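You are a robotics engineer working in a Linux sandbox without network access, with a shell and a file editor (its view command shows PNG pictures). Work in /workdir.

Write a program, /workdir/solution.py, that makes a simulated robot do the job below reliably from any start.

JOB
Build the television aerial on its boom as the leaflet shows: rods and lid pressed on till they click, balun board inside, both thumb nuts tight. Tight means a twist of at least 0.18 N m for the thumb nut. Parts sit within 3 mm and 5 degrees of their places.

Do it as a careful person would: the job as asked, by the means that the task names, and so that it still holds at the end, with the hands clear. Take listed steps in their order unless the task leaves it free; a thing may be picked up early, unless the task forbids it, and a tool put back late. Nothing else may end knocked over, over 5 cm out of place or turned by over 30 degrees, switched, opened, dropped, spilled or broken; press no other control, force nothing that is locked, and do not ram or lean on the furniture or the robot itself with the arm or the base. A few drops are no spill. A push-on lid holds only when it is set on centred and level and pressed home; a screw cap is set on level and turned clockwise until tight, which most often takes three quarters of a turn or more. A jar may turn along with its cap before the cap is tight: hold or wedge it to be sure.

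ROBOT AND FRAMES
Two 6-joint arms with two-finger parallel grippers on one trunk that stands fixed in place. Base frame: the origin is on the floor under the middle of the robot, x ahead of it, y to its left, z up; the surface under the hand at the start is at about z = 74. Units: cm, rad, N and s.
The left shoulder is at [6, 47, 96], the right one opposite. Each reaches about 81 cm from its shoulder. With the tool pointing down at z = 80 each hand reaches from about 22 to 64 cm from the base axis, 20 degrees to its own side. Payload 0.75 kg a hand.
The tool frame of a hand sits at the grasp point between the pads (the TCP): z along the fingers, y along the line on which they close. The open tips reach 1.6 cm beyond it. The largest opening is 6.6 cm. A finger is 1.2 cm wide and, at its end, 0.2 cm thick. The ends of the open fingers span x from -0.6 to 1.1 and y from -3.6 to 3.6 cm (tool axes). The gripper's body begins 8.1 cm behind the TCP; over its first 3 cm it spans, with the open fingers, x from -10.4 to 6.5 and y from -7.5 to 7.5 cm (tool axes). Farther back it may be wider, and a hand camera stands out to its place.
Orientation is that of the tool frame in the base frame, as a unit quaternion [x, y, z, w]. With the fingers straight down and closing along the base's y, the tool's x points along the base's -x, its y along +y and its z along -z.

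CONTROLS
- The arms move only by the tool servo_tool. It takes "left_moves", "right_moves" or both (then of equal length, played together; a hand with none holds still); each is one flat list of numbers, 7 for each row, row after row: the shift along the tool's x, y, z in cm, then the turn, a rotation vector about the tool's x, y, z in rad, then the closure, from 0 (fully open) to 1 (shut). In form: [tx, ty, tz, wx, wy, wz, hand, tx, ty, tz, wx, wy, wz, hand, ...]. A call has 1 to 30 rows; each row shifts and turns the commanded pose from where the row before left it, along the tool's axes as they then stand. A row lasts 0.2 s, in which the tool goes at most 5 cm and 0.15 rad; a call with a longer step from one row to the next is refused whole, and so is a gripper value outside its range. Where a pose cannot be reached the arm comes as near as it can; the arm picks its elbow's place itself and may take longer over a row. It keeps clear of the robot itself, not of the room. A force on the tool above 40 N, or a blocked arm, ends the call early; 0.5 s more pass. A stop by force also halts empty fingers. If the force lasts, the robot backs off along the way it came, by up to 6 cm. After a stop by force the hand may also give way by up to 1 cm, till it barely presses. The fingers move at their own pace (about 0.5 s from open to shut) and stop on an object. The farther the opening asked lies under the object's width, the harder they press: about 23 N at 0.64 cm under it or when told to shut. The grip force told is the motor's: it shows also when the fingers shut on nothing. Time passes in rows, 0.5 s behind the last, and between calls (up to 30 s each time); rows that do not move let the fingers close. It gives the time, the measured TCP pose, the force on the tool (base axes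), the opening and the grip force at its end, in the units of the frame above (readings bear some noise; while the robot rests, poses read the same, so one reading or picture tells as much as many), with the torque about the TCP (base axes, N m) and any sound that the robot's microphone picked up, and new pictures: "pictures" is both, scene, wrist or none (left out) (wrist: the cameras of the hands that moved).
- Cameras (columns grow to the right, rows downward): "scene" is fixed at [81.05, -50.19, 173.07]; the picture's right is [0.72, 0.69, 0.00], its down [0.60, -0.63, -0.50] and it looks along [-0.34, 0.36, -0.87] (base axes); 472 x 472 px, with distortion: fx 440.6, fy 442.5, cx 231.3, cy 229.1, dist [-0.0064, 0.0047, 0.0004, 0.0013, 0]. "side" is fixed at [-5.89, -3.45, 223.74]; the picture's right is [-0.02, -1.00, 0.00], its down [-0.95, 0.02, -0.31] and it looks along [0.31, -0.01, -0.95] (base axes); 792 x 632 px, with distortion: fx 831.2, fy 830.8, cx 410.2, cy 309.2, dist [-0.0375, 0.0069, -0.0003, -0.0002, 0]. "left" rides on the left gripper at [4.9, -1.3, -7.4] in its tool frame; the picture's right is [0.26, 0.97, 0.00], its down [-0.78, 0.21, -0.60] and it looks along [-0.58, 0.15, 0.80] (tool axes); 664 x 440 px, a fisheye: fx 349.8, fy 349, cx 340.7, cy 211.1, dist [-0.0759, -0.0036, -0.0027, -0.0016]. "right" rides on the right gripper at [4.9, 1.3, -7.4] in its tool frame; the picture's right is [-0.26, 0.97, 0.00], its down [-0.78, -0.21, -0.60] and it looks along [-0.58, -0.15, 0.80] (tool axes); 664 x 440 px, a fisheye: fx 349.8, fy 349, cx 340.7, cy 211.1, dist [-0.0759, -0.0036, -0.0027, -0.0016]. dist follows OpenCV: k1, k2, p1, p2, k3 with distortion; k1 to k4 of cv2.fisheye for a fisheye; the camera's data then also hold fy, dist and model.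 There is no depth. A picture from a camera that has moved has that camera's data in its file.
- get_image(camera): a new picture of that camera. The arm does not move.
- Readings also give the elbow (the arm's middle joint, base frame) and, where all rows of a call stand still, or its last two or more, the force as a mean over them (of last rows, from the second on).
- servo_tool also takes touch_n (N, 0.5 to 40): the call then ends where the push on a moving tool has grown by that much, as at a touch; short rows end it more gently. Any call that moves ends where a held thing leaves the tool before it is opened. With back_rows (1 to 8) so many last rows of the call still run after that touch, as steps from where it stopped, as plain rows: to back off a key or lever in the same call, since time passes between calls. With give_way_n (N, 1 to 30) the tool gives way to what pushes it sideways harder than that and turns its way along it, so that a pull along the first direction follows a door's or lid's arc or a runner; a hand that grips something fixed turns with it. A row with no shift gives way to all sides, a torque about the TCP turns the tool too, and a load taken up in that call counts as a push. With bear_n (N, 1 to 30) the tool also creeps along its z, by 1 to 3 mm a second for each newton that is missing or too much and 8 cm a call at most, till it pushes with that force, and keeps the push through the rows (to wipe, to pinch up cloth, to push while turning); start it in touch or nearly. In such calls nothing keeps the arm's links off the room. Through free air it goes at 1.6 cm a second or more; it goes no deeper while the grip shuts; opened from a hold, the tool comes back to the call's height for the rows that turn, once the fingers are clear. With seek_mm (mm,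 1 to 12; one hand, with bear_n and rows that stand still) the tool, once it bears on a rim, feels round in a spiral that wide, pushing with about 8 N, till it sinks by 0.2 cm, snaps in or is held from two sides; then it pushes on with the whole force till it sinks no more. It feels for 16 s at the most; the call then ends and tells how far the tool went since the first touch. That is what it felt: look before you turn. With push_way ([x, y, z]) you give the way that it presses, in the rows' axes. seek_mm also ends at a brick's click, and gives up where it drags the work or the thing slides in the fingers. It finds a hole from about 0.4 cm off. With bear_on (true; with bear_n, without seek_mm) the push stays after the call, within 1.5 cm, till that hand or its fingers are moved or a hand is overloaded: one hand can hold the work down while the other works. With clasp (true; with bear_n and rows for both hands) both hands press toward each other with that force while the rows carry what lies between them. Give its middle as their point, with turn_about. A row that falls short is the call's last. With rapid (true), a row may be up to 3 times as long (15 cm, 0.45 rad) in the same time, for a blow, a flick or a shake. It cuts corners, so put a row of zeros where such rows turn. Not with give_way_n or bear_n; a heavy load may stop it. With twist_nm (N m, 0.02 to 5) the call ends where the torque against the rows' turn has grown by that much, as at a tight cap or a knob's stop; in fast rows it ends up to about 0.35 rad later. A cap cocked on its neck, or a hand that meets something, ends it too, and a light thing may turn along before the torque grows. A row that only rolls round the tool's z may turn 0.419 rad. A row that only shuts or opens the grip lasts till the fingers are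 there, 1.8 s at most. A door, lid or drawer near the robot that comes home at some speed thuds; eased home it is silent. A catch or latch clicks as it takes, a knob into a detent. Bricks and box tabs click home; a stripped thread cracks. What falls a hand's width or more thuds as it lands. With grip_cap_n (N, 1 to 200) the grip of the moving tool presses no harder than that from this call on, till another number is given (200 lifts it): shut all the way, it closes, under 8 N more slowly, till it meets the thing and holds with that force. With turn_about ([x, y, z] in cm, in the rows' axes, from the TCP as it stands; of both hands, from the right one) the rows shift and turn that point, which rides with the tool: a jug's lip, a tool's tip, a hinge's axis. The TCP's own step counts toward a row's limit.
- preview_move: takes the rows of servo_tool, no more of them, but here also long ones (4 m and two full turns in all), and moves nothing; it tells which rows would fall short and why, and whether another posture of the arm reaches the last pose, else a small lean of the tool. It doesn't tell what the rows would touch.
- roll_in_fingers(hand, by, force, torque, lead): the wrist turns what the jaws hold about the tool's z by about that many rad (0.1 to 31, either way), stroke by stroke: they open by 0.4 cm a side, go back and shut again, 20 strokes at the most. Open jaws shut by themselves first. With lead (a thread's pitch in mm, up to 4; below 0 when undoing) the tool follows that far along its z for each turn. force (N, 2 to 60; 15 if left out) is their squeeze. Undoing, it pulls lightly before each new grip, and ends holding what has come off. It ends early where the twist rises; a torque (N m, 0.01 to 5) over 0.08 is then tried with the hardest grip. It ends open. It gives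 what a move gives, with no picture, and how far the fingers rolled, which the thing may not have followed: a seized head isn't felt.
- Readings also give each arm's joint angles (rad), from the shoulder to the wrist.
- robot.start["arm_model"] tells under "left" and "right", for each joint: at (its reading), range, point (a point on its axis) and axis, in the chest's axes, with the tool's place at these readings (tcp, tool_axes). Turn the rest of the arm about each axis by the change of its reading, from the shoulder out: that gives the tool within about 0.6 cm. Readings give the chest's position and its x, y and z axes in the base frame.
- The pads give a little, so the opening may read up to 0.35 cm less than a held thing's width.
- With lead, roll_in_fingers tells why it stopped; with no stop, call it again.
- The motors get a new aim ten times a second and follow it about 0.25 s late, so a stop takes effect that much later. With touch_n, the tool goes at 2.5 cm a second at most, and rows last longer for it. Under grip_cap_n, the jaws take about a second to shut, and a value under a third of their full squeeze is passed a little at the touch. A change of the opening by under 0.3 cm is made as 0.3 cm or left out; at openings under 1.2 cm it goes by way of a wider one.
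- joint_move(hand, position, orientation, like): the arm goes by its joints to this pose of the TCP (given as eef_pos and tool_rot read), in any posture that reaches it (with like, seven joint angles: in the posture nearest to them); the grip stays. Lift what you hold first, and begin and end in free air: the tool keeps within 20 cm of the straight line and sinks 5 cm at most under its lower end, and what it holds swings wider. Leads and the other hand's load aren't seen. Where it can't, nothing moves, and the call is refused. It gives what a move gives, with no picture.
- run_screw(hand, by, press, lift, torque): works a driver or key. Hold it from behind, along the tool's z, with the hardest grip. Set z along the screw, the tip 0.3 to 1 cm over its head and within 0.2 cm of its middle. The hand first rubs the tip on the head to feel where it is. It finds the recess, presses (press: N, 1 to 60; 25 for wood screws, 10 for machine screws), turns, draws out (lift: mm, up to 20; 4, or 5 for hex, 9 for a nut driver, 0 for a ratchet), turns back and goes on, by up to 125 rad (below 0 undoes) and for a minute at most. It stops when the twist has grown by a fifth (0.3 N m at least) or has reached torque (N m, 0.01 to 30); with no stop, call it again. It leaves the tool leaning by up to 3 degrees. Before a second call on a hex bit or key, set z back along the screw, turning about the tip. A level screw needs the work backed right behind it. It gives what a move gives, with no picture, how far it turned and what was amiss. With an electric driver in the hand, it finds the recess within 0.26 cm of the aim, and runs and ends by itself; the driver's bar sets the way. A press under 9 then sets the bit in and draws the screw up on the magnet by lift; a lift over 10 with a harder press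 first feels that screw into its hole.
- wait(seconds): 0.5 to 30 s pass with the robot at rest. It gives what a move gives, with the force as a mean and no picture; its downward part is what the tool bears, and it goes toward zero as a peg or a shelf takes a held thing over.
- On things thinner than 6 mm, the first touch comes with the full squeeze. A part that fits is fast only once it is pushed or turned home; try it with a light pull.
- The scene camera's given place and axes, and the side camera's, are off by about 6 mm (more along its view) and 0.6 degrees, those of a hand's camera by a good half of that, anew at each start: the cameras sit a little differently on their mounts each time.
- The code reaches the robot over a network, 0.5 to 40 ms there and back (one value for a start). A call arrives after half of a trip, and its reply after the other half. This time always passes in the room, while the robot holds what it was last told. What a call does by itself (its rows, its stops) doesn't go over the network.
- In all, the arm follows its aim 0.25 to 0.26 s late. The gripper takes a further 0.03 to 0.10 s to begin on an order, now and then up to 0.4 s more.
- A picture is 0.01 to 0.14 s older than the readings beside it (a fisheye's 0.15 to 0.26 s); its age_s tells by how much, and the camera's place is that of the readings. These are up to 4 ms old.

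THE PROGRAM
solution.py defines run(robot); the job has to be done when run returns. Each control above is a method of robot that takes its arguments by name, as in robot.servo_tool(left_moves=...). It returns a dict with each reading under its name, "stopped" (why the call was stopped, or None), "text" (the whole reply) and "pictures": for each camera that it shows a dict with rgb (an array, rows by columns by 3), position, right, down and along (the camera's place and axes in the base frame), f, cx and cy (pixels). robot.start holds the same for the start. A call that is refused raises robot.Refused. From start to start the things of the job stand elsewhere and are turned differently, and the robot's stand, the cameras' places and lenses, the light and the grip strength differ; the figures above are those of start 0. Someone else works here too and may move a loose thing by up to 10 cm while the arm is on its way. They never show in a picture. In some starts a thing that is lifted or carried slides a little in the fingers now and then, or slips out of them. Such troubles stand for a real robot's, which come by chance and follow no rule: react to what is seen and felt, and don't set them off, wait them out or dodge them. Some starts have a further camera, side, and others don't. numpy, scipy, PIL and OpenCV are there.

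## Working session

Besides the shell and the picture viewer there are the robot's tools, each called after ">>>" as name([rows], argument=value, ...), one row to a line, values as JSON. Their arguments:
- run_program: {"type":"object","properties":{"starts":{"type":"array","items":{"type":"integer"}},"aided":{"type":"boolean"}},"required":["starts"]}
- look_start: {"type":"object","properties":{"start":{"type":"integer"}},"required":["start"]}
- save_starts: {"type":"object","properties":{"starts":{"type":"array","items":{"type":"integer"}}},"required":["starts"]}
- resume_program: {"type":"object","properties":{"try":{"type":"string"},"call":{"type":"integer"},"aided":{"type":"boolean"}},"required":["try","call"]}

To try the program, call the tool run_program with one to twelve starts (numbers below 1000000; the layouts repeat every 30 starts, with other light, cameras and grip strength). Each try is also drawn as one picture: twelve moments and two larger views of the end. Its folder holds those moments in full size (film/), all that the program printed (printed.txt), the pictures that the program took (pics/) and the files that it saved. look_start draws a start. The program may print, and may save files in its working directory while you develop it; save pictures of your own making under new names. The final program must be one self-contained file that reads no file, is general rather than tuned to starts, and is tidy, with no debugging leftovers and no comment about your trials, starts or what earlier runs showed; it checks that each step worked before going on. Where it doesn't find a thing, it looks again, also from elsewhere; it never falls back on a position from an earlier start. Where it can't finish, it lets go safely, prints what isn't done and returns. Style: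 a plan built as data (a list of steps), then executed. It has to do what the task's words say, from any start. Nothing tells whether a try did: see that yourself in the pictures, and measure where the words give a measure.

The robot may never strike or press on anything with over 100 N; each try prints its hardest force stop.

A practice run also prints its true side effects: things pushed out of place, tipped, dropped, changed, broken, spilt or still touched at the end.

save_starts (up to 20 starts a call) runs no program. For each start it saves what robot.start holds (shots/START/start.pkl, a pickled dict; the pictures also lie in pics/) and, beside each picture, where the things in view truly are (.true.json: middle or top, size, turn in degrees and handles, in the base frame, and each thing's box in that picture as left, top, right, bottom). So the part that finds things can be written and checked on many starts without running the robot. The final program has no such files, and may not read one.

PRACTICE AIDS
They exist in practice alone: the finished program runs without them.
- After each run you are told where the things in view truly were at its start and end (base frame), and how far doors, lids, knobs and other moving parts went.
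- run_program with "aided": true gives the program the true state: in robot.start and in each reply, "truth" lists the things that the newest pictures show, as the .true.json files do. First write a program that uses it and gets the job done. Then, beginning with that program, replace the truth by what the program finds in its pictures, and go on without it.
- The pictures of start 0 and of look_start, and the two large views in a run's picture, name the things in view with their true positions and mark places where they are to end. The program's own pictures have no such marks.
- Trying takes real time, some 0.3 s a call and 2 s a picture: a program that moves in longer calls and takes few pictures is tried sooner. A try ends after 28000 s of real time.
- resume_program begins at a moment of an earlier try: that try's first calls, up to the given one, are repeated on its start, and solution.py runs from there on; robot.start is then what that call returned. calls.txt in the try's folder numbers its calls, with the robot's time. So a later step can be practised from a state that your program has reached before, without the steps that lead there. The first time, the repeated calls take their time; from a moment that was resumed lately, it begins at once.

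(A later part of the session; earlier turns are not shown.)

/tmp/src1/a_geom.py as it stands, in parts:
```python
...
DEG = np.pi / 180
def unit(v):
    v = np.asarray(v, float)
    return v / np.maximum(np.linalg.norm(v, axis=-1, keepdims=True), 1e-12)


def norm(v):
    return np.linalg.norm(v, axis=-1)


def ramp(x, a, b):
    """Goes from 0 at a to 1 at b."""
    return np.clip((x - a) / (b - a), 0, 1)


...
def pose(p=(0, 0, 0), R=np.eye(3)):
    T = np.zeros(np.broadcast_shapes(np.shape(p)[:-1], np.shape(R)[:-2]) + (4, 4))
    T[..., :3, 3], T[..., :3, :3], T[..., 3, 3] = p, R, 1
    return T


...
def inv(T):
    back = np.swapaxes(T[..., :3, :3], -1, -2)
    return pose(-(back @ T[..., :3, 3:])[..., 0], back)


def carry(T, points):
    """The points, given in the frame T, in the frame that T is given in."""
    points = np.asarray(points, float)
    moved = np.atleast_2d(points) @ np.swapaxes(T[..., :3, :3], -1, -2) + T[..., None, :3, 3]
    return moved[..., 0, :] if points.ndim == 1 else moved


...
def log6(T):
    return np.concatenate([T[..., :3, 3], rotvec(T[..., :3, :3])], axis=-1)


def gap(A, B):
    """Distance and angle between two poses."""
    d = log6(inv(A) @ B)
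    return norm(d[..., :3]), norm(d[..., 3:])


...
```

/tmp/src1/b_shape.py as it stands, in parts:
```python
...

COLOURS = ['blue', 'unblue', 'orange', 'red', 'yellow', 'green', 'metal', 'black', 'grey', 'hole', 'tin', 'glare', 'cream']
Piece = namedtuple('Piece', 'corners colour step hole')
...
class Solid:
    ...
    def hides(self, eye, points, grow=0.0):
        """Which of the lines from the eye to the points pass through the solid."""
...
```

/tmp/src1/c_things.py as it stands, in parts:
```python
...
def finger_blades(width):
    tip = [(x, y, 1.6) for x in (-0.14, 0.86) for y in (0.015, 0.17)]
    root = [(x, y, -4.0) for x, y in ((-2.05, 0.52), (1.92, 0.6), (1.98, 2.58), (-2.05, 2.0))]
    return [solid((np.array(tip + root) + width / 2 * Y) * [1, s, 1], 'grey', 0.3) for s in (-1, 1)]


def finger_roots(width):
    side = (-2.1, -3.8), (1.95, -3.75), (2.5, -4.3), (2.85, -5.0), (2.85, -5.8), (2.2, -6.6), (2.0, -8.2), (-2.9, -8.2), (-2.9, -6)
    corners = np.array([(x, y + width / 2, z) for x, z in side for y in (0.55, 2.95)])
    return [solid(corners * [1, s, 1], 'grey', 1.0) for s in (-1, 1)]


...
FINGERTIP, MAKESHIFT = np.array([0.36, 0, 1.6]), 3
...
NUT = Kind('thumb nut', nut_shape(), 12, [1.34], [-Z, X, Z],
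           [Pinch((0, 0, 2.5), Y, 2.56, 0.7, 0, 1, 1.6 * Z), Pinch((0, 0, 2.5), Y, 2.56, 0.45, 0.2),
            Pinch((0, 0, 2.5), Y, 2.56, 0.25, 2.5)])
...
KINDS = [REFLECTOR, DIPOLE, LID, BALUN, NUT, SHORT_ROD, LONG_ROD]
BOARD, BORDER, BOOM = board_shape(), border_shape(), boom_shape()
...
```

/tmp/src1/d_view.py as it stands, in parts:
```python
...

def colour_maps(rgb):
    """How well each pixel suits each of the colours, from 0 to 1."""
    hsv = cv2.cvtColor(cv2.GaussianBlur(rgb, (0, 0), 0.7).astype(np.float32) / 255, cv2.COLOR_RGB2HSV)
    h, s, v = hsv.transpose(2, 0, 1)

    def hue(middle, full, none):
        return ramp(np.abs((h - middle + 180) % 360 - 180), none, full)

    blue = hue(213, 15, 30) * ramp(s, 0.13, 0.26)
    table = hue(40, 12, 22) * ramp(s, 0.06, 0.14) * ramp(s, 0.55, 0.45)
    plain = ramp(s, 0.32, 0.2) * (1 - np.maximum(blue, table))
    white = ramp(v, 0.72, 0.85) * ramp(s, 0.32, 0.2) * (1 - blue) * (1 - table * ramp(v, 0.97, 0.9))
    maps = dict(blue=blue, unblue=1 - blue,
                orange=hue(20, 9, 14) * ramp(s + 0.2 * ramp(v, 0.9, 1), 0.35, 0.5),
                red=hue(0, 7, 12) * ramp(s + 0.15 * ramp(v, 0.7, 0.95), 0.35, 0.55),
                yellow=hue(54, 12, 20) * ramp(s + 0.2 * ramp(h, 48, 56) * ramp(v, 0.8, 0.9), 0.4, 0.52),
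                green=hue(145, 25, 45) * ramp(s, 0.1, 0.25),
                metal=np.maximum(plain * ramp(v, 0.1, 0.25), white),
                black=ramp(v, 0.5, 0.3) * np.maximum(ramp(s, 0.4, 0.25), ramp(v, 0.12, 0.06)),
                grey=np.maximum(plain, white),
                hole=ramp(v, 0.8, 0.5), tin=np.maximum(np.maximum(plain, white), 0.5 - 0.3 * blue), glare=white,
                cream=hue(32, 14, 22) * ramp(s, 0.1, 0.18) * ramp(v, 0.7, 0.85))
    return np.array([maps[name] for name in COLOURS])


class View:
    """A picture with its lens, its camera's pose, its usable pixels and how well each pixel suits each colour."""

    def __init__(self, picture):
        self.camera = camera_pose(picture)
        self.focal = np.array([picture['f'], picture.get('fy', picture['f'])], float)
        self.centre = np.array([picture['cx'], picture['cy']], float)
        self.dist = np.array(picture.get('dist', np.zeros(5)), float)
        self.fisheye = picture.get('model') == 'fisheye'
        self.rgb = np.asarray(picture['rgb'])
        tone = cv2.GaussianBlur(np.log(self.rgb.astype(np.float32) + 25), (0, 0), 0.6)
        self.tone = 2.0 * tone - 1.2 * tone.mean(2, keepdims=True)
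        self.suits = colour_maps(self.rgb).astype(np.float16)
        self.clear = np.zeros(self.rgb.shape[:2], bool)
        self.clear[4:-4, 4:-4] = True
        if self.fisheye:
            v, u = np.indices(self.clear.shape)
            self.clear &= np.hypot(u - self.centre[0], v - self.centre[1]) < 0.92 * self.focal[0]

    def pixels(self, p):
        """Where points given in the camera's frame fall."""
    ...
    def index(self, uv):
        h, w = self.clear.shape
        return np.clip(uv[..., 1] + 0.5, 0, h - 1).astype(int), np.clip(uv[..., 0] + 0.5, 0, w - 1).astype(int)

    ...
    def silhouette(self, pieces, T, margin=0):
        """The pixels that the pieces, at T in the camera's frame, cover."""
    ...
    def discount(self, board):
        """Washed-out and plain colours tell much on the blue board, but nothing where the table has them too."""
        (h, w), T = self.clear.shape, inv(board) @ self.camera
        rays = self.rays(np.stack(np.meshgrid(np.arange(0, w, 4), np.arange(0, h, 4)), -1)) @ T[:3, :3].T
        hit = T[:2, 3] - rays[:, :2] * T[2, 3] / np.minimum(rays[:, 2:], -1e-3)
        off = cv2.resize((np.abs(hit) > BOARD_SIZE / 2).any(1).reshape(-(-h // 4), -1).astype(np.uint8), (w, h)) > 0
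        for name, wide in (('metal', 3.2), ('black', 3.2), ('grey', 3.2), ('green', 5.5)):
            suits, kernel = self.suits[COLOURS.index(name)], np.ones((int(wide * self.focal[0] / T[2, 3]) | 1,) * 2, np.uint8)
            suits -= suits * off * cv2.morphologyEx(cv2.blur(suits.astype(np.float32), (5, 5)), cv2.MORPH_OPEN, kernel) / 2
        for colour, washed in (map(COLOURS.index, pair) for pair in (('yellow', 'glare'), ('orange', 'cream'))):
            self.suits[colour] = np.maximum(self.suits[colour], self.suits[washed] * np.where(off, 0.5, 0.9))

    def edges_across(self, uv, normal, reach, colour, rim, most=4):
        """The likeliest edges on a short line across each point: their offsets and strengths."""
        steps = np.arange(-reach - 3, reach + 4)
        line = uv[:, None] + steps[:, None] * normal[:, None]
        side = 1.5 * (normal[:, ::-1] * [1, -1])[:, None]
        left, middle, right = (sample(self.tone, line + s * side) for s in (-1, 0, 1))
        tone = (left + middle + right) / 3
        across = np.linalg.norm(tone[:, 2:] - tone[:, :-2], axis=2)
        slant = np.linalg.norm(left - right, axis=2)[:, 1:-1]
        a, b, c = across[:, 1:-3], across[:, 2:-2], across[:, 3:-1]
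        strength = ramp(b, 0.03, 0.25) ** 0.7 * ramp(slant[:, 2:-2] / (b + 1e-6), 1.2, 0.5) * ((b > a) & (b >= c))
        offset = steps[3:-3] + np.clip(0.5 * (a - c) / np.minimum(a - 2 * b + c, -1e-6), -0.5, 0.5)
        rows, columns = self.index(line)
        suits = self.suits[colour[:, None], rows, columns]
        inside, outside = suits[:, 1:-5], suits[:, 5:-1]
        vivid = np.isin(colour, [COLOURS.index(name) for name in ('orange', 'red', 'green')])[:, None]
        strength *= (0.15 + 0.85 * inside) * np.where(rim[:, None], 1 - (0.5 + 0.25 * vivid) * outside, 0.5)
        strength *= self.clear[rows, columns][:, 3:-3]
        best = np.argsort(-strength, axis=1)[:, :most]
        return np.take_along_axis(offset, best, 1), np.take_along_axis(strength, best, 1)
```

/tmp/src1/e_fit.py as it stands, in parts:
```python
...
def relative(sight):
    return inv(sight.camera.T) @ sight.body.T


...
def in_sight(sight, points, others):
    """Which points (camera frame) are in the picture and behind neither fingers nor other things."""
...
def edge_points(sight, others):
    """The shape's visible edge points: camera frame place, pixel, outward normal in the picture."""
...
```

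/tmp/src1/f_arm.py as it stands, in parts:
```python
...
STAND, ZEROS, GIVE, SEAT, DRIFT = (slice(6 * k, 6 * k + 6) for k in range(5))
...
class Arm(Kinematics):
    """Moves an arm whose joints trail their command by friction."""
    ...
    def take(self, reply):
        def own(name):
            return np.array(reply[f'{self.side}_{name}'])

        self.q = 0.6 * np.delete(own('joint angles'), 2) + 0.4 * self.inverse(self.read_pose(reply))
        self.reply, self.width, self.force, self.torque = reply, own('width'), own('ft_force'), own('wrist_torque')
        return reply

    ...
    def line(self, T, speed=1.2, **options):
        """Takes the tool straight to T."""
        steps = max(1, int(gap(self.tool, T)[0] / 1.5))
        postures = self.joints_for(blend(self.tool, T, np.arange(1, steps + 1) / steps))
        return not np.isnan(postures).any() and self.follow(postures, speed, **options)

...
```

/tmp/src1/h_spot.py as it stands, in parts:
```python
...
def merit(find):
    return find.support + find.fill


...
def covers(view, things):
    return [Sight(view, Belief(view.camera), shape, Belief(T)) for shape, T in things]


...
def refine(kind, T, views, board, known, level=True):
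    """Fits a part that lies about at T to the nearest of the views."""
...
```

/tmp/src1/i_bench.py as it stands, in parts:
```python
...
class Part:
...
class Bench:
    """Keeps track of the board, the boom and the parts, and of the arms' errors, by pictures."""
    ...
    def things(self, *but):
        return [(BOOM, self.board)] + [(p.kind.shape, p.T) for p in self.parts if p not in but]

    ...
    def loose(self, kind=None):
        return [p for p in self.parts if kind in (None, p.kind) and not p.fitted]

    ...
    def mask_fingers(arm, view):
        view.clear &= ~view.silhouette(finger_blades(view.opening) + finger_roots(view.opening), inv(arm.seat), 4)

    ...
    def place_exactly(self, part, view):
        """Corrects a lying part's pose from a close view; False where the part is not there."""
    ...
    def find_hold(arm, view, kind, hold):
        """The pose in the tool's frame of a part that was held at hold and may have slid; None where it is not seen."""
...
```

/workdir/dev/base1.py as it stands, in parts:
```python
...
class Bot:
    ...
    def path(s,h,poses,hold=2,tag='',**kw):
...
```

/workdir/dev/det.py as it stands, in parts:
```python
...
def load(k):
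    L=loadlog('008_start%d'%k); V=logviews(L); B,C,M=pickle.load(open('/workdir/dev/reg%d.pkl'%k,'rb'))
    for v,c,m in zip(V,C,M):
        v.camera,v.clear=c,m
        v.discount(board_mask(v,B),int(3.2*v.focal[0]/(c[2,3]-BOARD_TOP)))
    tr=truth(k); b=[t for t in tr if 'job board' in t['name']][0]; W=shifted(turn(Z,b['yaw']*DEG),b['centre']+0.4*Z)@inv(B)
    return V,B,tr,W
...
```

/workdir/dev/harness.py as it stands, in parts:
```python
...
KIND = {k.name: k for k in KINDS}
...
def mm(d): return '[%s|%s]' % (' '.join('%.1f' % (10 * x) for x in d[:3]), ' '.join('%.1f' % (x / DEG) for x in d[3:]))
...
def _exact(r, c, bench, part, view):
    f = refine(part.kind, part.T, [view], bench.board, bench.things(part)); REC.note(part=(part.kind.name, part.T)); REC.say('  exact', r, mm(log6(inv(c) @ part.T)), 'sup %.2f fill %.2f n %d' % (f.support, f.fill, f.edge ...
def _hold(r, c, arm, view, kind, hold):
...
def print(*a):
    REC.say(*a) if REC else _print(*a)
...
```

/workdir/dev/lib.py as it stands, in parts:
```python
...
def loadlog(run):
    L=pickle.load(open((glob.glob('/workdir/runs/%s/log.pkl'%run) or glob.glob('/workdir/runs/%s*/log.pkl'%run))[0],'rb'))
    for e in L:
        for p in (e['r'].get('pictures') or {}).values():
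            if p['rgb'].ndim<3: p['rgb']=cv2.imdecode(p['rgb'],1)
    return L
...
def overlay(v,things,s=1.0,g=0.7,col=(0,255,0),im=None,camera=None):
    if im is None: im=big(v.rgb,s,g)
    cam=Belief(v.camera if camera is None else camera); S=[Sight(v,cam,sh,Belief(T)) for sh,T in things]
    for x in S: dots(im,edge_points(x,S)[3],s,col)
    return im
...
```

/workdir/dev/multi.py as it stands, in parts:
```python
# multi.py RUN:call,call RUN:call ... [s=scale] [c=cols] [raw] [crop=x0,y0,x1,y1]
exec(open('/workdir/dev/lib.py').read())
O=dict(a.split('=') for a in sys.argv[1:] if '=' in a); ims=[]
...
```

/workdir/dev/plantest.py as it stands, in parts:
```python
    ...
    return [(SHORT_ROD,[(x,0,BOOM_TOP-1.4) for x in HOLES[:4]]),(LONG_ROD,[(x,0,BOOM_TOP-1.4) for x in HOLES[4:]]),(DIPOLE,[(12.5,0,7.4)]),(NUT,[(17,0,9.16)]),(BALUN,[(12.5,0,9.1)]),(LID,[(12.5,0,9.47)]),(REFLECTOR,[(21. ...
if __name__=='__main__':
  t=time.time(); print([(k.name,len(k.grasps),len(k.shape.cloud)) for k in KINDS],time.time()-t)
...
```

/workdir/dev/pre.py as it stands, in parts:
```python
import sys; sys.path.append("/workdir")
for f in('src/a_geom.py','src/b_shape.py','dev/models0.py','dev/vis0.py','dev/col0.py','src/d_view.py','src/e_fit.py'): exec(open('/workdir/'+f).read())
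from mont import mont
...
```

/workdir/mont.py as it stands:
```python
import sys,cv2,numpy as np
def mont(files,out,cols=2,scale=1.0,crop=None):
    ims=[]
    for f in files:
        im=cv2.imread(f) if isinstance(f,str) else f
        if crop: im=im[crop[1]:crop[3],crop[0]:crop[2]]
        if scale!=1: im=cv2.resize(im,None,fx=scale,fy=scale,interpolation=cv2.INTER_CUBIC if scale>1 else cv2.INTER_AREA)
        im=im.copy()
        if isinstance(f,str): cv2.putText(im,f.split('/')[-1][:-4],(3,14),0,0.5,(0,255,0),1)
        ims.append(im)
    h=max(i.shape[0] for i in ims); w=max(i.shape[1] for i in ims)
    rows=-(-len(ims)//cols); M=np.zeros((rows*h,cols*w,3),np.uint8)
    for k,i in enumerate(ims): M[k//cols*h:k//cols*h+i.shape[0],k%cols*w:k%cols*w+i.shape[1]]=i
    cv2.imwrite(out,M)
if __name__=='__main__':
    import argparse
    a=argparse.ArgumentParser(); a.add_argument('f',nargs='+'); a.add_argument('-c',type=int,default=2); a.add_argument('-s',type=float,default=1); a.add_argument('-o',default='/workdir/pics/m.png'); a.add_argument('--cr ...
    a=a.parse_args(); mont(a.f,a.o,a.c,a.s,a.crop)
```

View /workdir/pics/m.png

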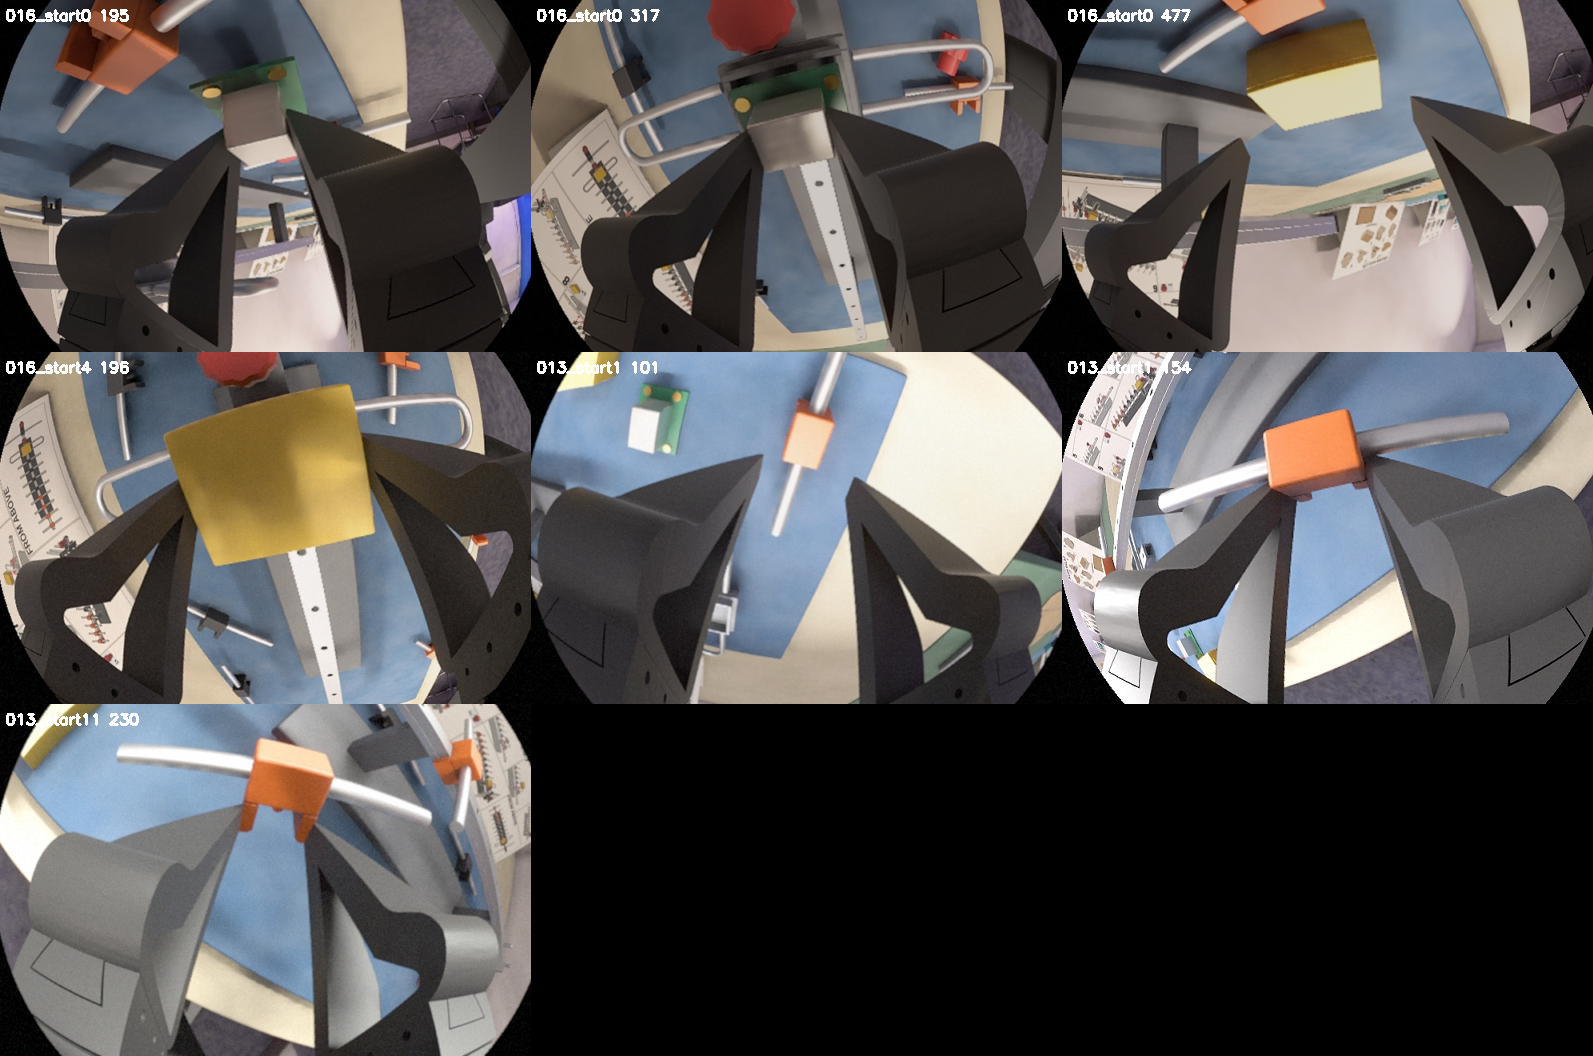

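```bash
cd /workdir && export OMP_NUM_THREADS=1 && cat > dev/pix.py <<'E'
# pix.py RUN... : labelled pixels from logged views -> /tmp/pix_RUN.pkl
exec(open('/workdir/dev/lib.py').read())
def labelled(v, cam, things, fingers=None):
    v.camera = cam; S = covers(v, things); out = []
    for k, s in enumerate(S):
        T, sh = relative(s), s.shape; p = carry(T, sh.face); n = sh.normal @ T[:3, :3].T
        ok = (-(unit(p) * n).sum(1) > .3) & in_sight(s, p, S) & (norm(p) < 45)
        if not ok.any(): continue
        eye = inv(T)[:3, 3]; ok[ok] = ~sh.hides(eye, sh.face[ok] + .05 * sh.normal[ok])
        uv = v.pixels(p); e = edge_points(s, [])[3]
        if not ok.any() or not len(e): continue
        d = norm(uv[ok][:, None] - e).min(1); ok[ok] = d > 3.5
        r, c = v.index(uv[ok]); out.append((sh, sh.face_colour[ok], v.blur[r, c]))
    return out
for run in sys.argv[1:]:
    L = loadlog(run); D = []
    for i, e in enumerate(L):
        N = {}
        for n in e['notes']: N.update(n)
        if 'camera' not in N: continue
        s = N['view']; v = View(e['r']['pictures'][s]); v.blur = cv2.GaussianBlur(v.rgb, (0, 0), .7); w = e['r'][s + '_width']
        v.clear &= ~v.silhouette(finger_blades(w) + finger_roots(w), inv(N['seat']), 8)
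        th = [(BOARD, N['board']), (BOOM, N['board'])] + [(KIND[k].shape, T) for k, T in N['things']]
        names = {id(k.shape): k.name for k in KINDS}; names[id(BOARD)] = 'board'; names[id(BOOM)] = 'boom'
        board = None
        for sh, col, rgb in labelled(v, N['camera'], th):
            if sh is BOARD: board = np.median(rgb, 0) if len(rgb) > 10 else None
            for c in np.unique(col): D.append(dict(run=run, i=i, name=names[id(sh)], colour=COLOURS[c], rgb=rgb[col == c], board=board))
    pickle.dump(D, open('/tmp/pix_%s.pkl' % run, 'wb')); print(run, len(D))
E
time python3 dev/pix.py 016_start0 016_start4 013_start1 013_start11 015_start0 014_start0; cat /tmp/dry1.txt
```

```text
016_start0 1180
016_start4 251
013_start1 300
013_start11 470
015_start0 0
014_start0 0
1 sim 797 cpu 70 32 sL54 lL33m tR11 sL00* sL54 sL00* sR45 sL00* sR11 sR45 sL00* lL00* lR00 lR54 lR11* lL11 lR54 lR33* lR11ms-24 lR45 lL11* dL22 dR00* tR63 tR00* bL11 bR00* lL00 lR00* rR00* tR54 tR00* []
3 sim 787 cpu 79 32 tR00 lR22 sR54 sL00* sR45 sL00* sR00 sR54 sR22* sR11 sL54 sL22* lR00* lR44* lR00 lR54 lR00* lR00 lR45 lR11* dL22 dR22* tR54 tR00* bL11 bR00* lL00 lR11* rR00* tR00 tR54 tR00* []
real	0m29.667s
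user	0m28.216s
sys	0m0.709s
```

```bash
cd /workdir && export OMP_NUM_THREADS=1 && cat > dev/pixplot.py <<'E'
import sys,pickle,glob,numpy as np,cv2
sys.path.append('/workdir'); from mont import mont
D=[d for f in sorted(glob.glob('/tmp/pix_*.pkl')) for d in pickle.load(open(f,'rb'))]
runs=sorted({d['run'] for d in D}); ims=[]
for r in runs:
    b=np.array([d['board'] for d in D if d['run']==r and d['board'] is not None and d['name']=='board']); print(r,np.percentile(b/b[:,1:2],[10,50,90],axis=0).round(2).tolist(),np.percentile(b[:,1],[10,50,90]))
for name,col in [('board','blue'),('lid','yellow'),('short rod','orange'),('thumb nut','red'),('balun board','green'),('balun board','tin'),('dipole','grey'),('long rod','metal'),('long rod','black'),('reflector','black')]:
    p=np.vstack([d['rgb'] for d in D if d['name']==name and d['colour']==col]); p=p[np.random.default_rng(0).permutation(len(p))[:6000]]
    hsv=cv2.cvtColor(p[None].astype(np.float32)/255,cv2.COLOR_RGB2HSV)[0]; h=(hsv[:,0]+30)%360
    im=np.full((420,380,3),128,np.uint8)
    for t in range(0,360,30): cv2.line(im,(t+10,0),(t+10,420),(110,110,110)); cv2.putText(im,str(t-30),(t+2,212),0,.3,(0,0,0))
    for t in np.arange(0,1.01,.2): cv2.line(im,(0,int(200-200*t)),(380,int(200-200*t)),(110,110,110)); cv2.line(im,(0,int(419-200*t)),(380,int(419-200*t)),(110,110,110))
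    for a,(H,s,v),c in zip(h,hsv,p):
        c=tuple(int(x) for x in c[::-1]); cv2.circle(im,(int(a+10),int(200-200*s)),1,c,-1); cv2.circle(im,(int(10+360*v),int(419-200*s)),1,c,-1)
    cv2.putText(im,name+' '+col,(200,15),0,.45,(255,255,255)); ims.append(im)
mont(ims,'/workdir/pics/m.png',5)
E
python3 dev/pixplot.py
```

```text
013_start1 [[0.78, 1.0, 1.25], [0.79, 1.0, 1.3], [0.81, 1.0, 1.32]] [ 73.3  91.  133.4]
013_start11 [[0.78, 1.0, 1.2], [0.8, 1.0, 1.24], [0.82, 1.0, 1.26]] [ 84.   98.  140.8]
016_start0 [[0.76, 1.0, 1.19], [0.82, 1.0, 1.23], [0.85, 1.0, 1.29]] [ 59.  92. 129.]
016_start4 [[0.76, 1.0, 1.17], [0.81, 1.0, 1.22], [0.83, 1.0, 1.32]] [ 66.2  93.  125.2]
```

View /workdir/pics/m.png

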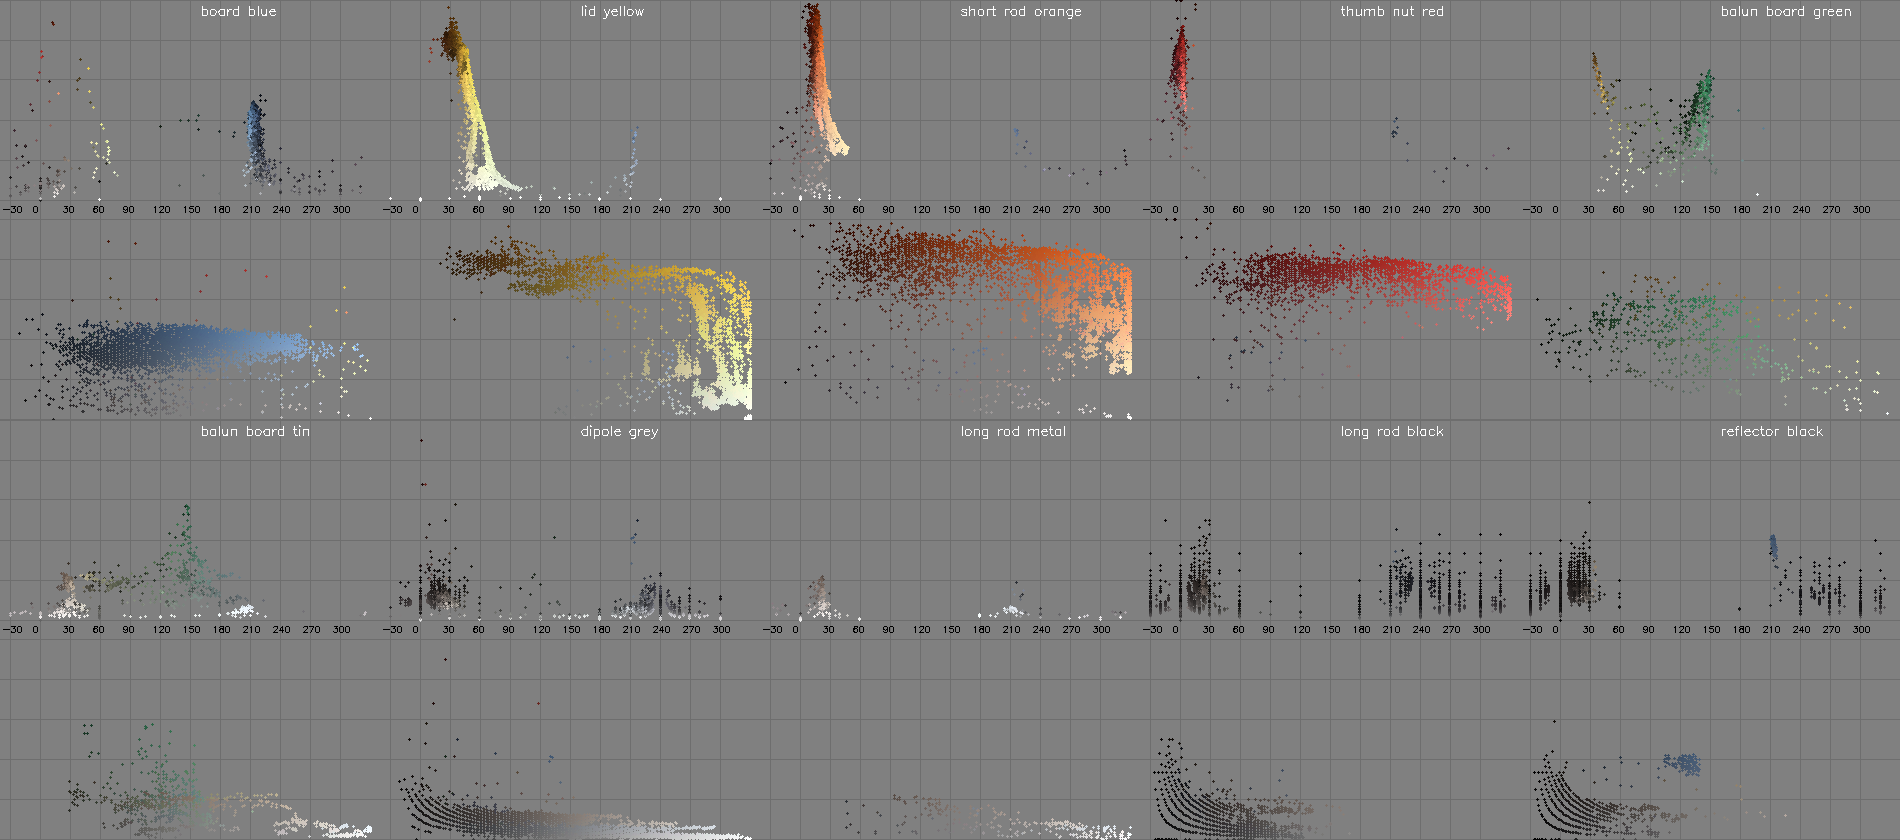

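```bash
cd /workdir && export OMP_NUM_THREADS=1 && cp -r src /tmp/src_old && python3 - <<'E'
import re
p='src/d_view.py'; s=open(p).read()
a=s.index('def colour_maps'); b=s.index('class View')
s=s[:a]+'''def colour_maps(rgb):
    """How well each pixel suits each of the colours, from 0 to 1: for sure, and if it is washed out or tinted."""
    hsv = cv2.cvtColor(cv2.GaussianBlur(rgb, (0, 0), 0.7).astype(np.float32) / 255, cv2.COLOR_RGB2HSV)
    h, s, v = hsv.transpose(2, 0, 1)

    def hue(middle, full, none):
        return ramp(np.abs((h - middle + 180) % 360 - 180), none, full)

    blue = hue(213, 15, 30) * ramp(s, 0.13, 0.26)
    table = hue(40, 12, 22) * ramp(s, 0.06, 0.14) * ramp(s, 0.55, 0.45)
    dull = ramp(s, 0.32, 0.2) * (1 - blue)
    white = ramp(v, 0.72, 0.85) * dull * (1 - table * ramp(v, 0.97, 0.9))
    plain = np.maximum(dull * (1 - table), white)
    golden = ramp(h - 16 * ramp(v, 0.35, 0.9) - 7 * ramp(s, 0.6, 0.3), 21, 27)
    green = hue(145, 25, 45) * ramp(s, 0.1, 0.25)
    yellow = hue(50, 25, 40) * golden * ramp(s + 0.25 * ramp(h, 50, 58) * ramp(v, 0.7, 0.85), 0.42, 0.54)
    none = 0 * h
    maps = dict(blue=(blue, none), unblue=(1 - blue, none), hole=(ramp(v, 0.8, 0.5), none),
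                orange=(hue(26, 15, 20) * (1 - golden) * ramp(s + 0.2 * ramp(v, 0.9, 1), 0.38, 0.52),
                        hue(32, 16, 24) * ramp(s, 0.1, 0.18) * ramp(v, 0.7, 0.85)),
                red=(hue(0, 7, 12) * ramp(s + 0.15 * ramp(v, 0.7, 0.95), 0.35, 0.55), none),
                yellow=(yellow, np.maximum(hue(70, 26, 36) * ramp(v, 0.5, 0.65), white)),
                green=(green, 0.6 * np.maximum(yellow, white)),
                metal=(plain * ramp(v, 0.1, 0.25), dull * ramp(v, 0.1, 0.25)), grey=(plain, dull),
                black=(ramp(v, 0.5, 0.3) * np.maximum(ramp(s, 0.4, 0.25), ramp(v, 0.12, 0.06)), none),
                tin=(np.maximum(np.maximum(plain, 0.7 * green), 0.5 - 0.3 * blue), dull))
    return np.array([maps[name] for name in COLOURS], np.float16).swapaxes(0, 1)


'''+s[b:]
s=s.replace("self.suits = colour_maps(self.rgb).astype(np.float16)","self.suits, self.washed = colour_maps(self.rgb)")
a=s.index("        for name, wide in (('metal'"); b=s.index("    def edges_across")
s=s[:a]+'''        self.suits = np.maximum(self.suits, self.washed * np.where(off, 0.5, 0.9).astype(np.float16))
        for name, wide in (('metal', 3.2), ('black', 3.2), ('grey', 3.2), ('green', 5.5)):
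            suits, kernel = self.suits[COLOURS.index(name)], np.ones((int(wide * self.focal[0] / T[2, 3]) | 1,) * 2, np.uint8)
            suits -= suits * off * cv2.morphologyEx(cv2.blur(suits.astype(np.float32), (5, 5)), cv2.MORPH_OPEN, kernel) / 2

'''+s[b:]
open(p,'w').write(s)
p='src/b_shape.py'; s=open(p).read(); s=s.replace(", 'tin', 'glare', 'cream']",", 'tin']"); open(p,'w').write(s)
E
cat > dev/replay.py <<'E'
# replay.py [hold|exact] RUN... : redo logged in-hand and lying fits with the present code
exec(open('/workdir/dev/lib.py').read())
def notes(e):
    N = {}
    for n in e['notes']: N.update(n)
    return N
def cases(run):
    L = loadlog(run); last = {}; board = None
    for i, e in enumerate(L):
        N = notes(e); P = e['r'].get('pictures') or {}
        if 'camera' in N: last[N['view']] = N
        if not ('hold0' in N or 'part' in N): continue
        s = list(P)[0]; v = View(P[s]); v.opening = e['r'][s + '_width']
        class R: start = L[0]['r']
        arm = Arm(R, s); arm.take(e['r']); v.q = arm.q; arm.error[SEAT] = log6(inv(arm.mount) @ last[s]['seat'])
        bench = Bench(last[s]['board']); bench.parts = [Part(KIND[k], T) for k, T in last[s]['things']]
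        v.camera = N['camera'] if 'camera' in N else v.camera
        Bench.mask_fingers(arm, v); v.discount(bench.board)
        yield i, N, v, arm, bench, ' '.join(n['say'] for n in e['notes'] if 'say' in n)
if __name__ == '__main__':
    ims = []
    for run in sys.argv[2:]:
        n = 0; t = time.time()
        for i, N, v, arm, bench, said in cases(run):
            if 'hold0' in N and sys.argv[1] == 'hold':
                kind = KIND[N['hold'][0]]; f = Bench.find_hold(arm, v, kind, N['hold0']); n += 1
                d = None if f is None else log6(inv(pose(FINGERTIP)) @ f.T @ inv(N['hold'][1]) @ pose(FINGERTIP))
                if f is None or 'None' in said or norm(d[:3]) > .05 or norm(d[3:]) > 1.2 * DEG or merit(f) < 1.4:
                    print(run, i, kind.name, 'None' if f is None else mm(d) + ' sup %.2f fill %.2f' % (f.support, f.fill), '| was', said[-50:])
                    im = overlay(v, [(kind.shape, N['hold0'] if f is None else f.T)], 1, camera=arm.seat, col=(255, 0, 255))[:330, 100:580].copy(); cv2.putText(im, '%s %d' % (run, i), (5, 20), 0, .5, (255, 255, 255), 2); ims.append(im)
            if 'part' in N and sys.argv[1] == 'exact':
                kind = KIND[N['part'][0]]; part = min(bench.loose(kind), key=lambda p: gap(p.T, N['part'][1])[0]); ok = bench.place_exactly(part, v); n += 1
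                d = log6(inv(N['part'][1]) @ part.T); f = refine(kind, part.T, [v], bench.board, bench.things(part))
                if not ok or 'False' in said or norm(d[:3]) > .1 or norm(d[3:]) > 2 * DEG and kind is not NUT or merit(f) < 1.35:
                    print(run, i, kind.name, ok, mm(d), 'sup %.2f fill %.2f' % (f.support, f.fill), '| was', said[-70:])
                    im = overlay(v, [(kind.shape, part.T)], 1, col=(0, 255, 255))[:330, 100:580].copy(); cv2.putText(im, '%s %d' % (run, i), (5, 20), 0, .5, (255, 255, 255), 2); ims.append(im)
        print(run, n, 'cases %.0f s' % (time.time() - t))
    if ims: mont(ims[:16], '/workdir/pics/m.png', 4)
E
python3 dev/replay.py hold 016_start0 016_start4 013_start1 013_start11 012_start11
```

```text
016_start0 127 thumb nut [-0.1 0.0 0.2|0.0 -0.1 0.0] sup 0.81 fill 0.50 | was -0.3|-0.1 0.6 -0.1] sup 0.80 fill 0.51 n 53 w 2.42
016_start0 155 thumb nut [-1.1 -0.2 1.7|-0.2 -0.3 0.1] sup 0.88 fill 0.93 | was  0.6|0.3 -0.9 -0.1] sup 0.79 fill 0.83 n 63 w 2.42
016_start0 195 balun board [-0.4 0.1 -0.2|-0.1 -0.3 -0.2] sup 0.85 fill 0.53 | was oard in: lost sight of the balun board in the hand
016_start0 196 balun board [-0.3 0.1 -0.2|-0.1 -0.1 -0.2] sup 0.87 fill 0.53 | was   hold None w 1.91
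016_start0 317 balun board [-0.7 0.1 -0.0|0.0 -0.2 0.1] sup 0.87 fill 0.58 | was oard in: lost sight of the balun board in the hand
016_start0 318 balun board [-0.6 0.1 -0.1|0.0 -0.1 0.1] sup 0.87 fill 0.54 | was   hold None w 2.5
016_start0 15 cases 7 s
016_start4 94 thumb nut [0.8 0.1 2.6|0.0 8.6 0.0] sup 1.00 fill 0.92 | was -0.1|-0.0 0.4 -0.0] sup 0.85 fill 0.65 n 49 w 2.41
016_start4 196 lid [1.2 0.1 0.3|0.0 -0.2 -0.2] sup 1.00 fill 0.81 | was ress on the lid: lost sight of the lid in the hand
016_start4 197 lid [1.2 0.1 0.3|0.0 -0.2 -0.2] sup 1.00 fill 0.82 | was   hold None w 5.7
016_start4 244 reflector [0.0 -0.1 0.0|-0.2 0.1 -0.1] sup 0.52 fill 0.71 | was -0.1|0.2 -0.3 0.0] sup 0.52 fill 0.72 n 284 w 1.74
016_start4 12 cases 5 s
013_start1 154 short rod [0.7 -0.0 -2.0|-0.0 0.2 0.0] sup 0.81 fill 0.66 | was  4.8|0.1 4.8 -0.2] sup 0.78 fill 0.65 n 159 w 2.51
013_start1 5 cases 3 s
013_start11 89 short rod [1.3 -0.2 -1.8|0.2 -0.9 0.0] sup 0.81 fill 0.78 | was 0 2.6|-0.1 2.2 0.1] sup 0.85 fill 0.71 n 114 w 2.5
013_start11 102 short rod [-0.7 0.1 0.5|0.1 1.9 -0.2] sup 0.80 fill 0.74 | was .9|-0.4 -1.0 -1.3] sup 0.79 fill 0.76 n 122 w 1.67
013_start11 140 short rod [-0.3 0.2 -2.5|0.4 0.9 0.7] sup 0.59 fill 0.78 | was .4|-0.2 -0.1 -0.7] sup 0.69 fill 0.82 n 134 w 1.67
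013_start11 230 short rod [3.1 0.1 11.4|-0.3 -15.5 0.2] sup 0.59 fill 0.92 | was hort rods: lost sight of the short rod in the hand
013_start11 8 cases 3 s
012_start11 0 cases 0 s
```

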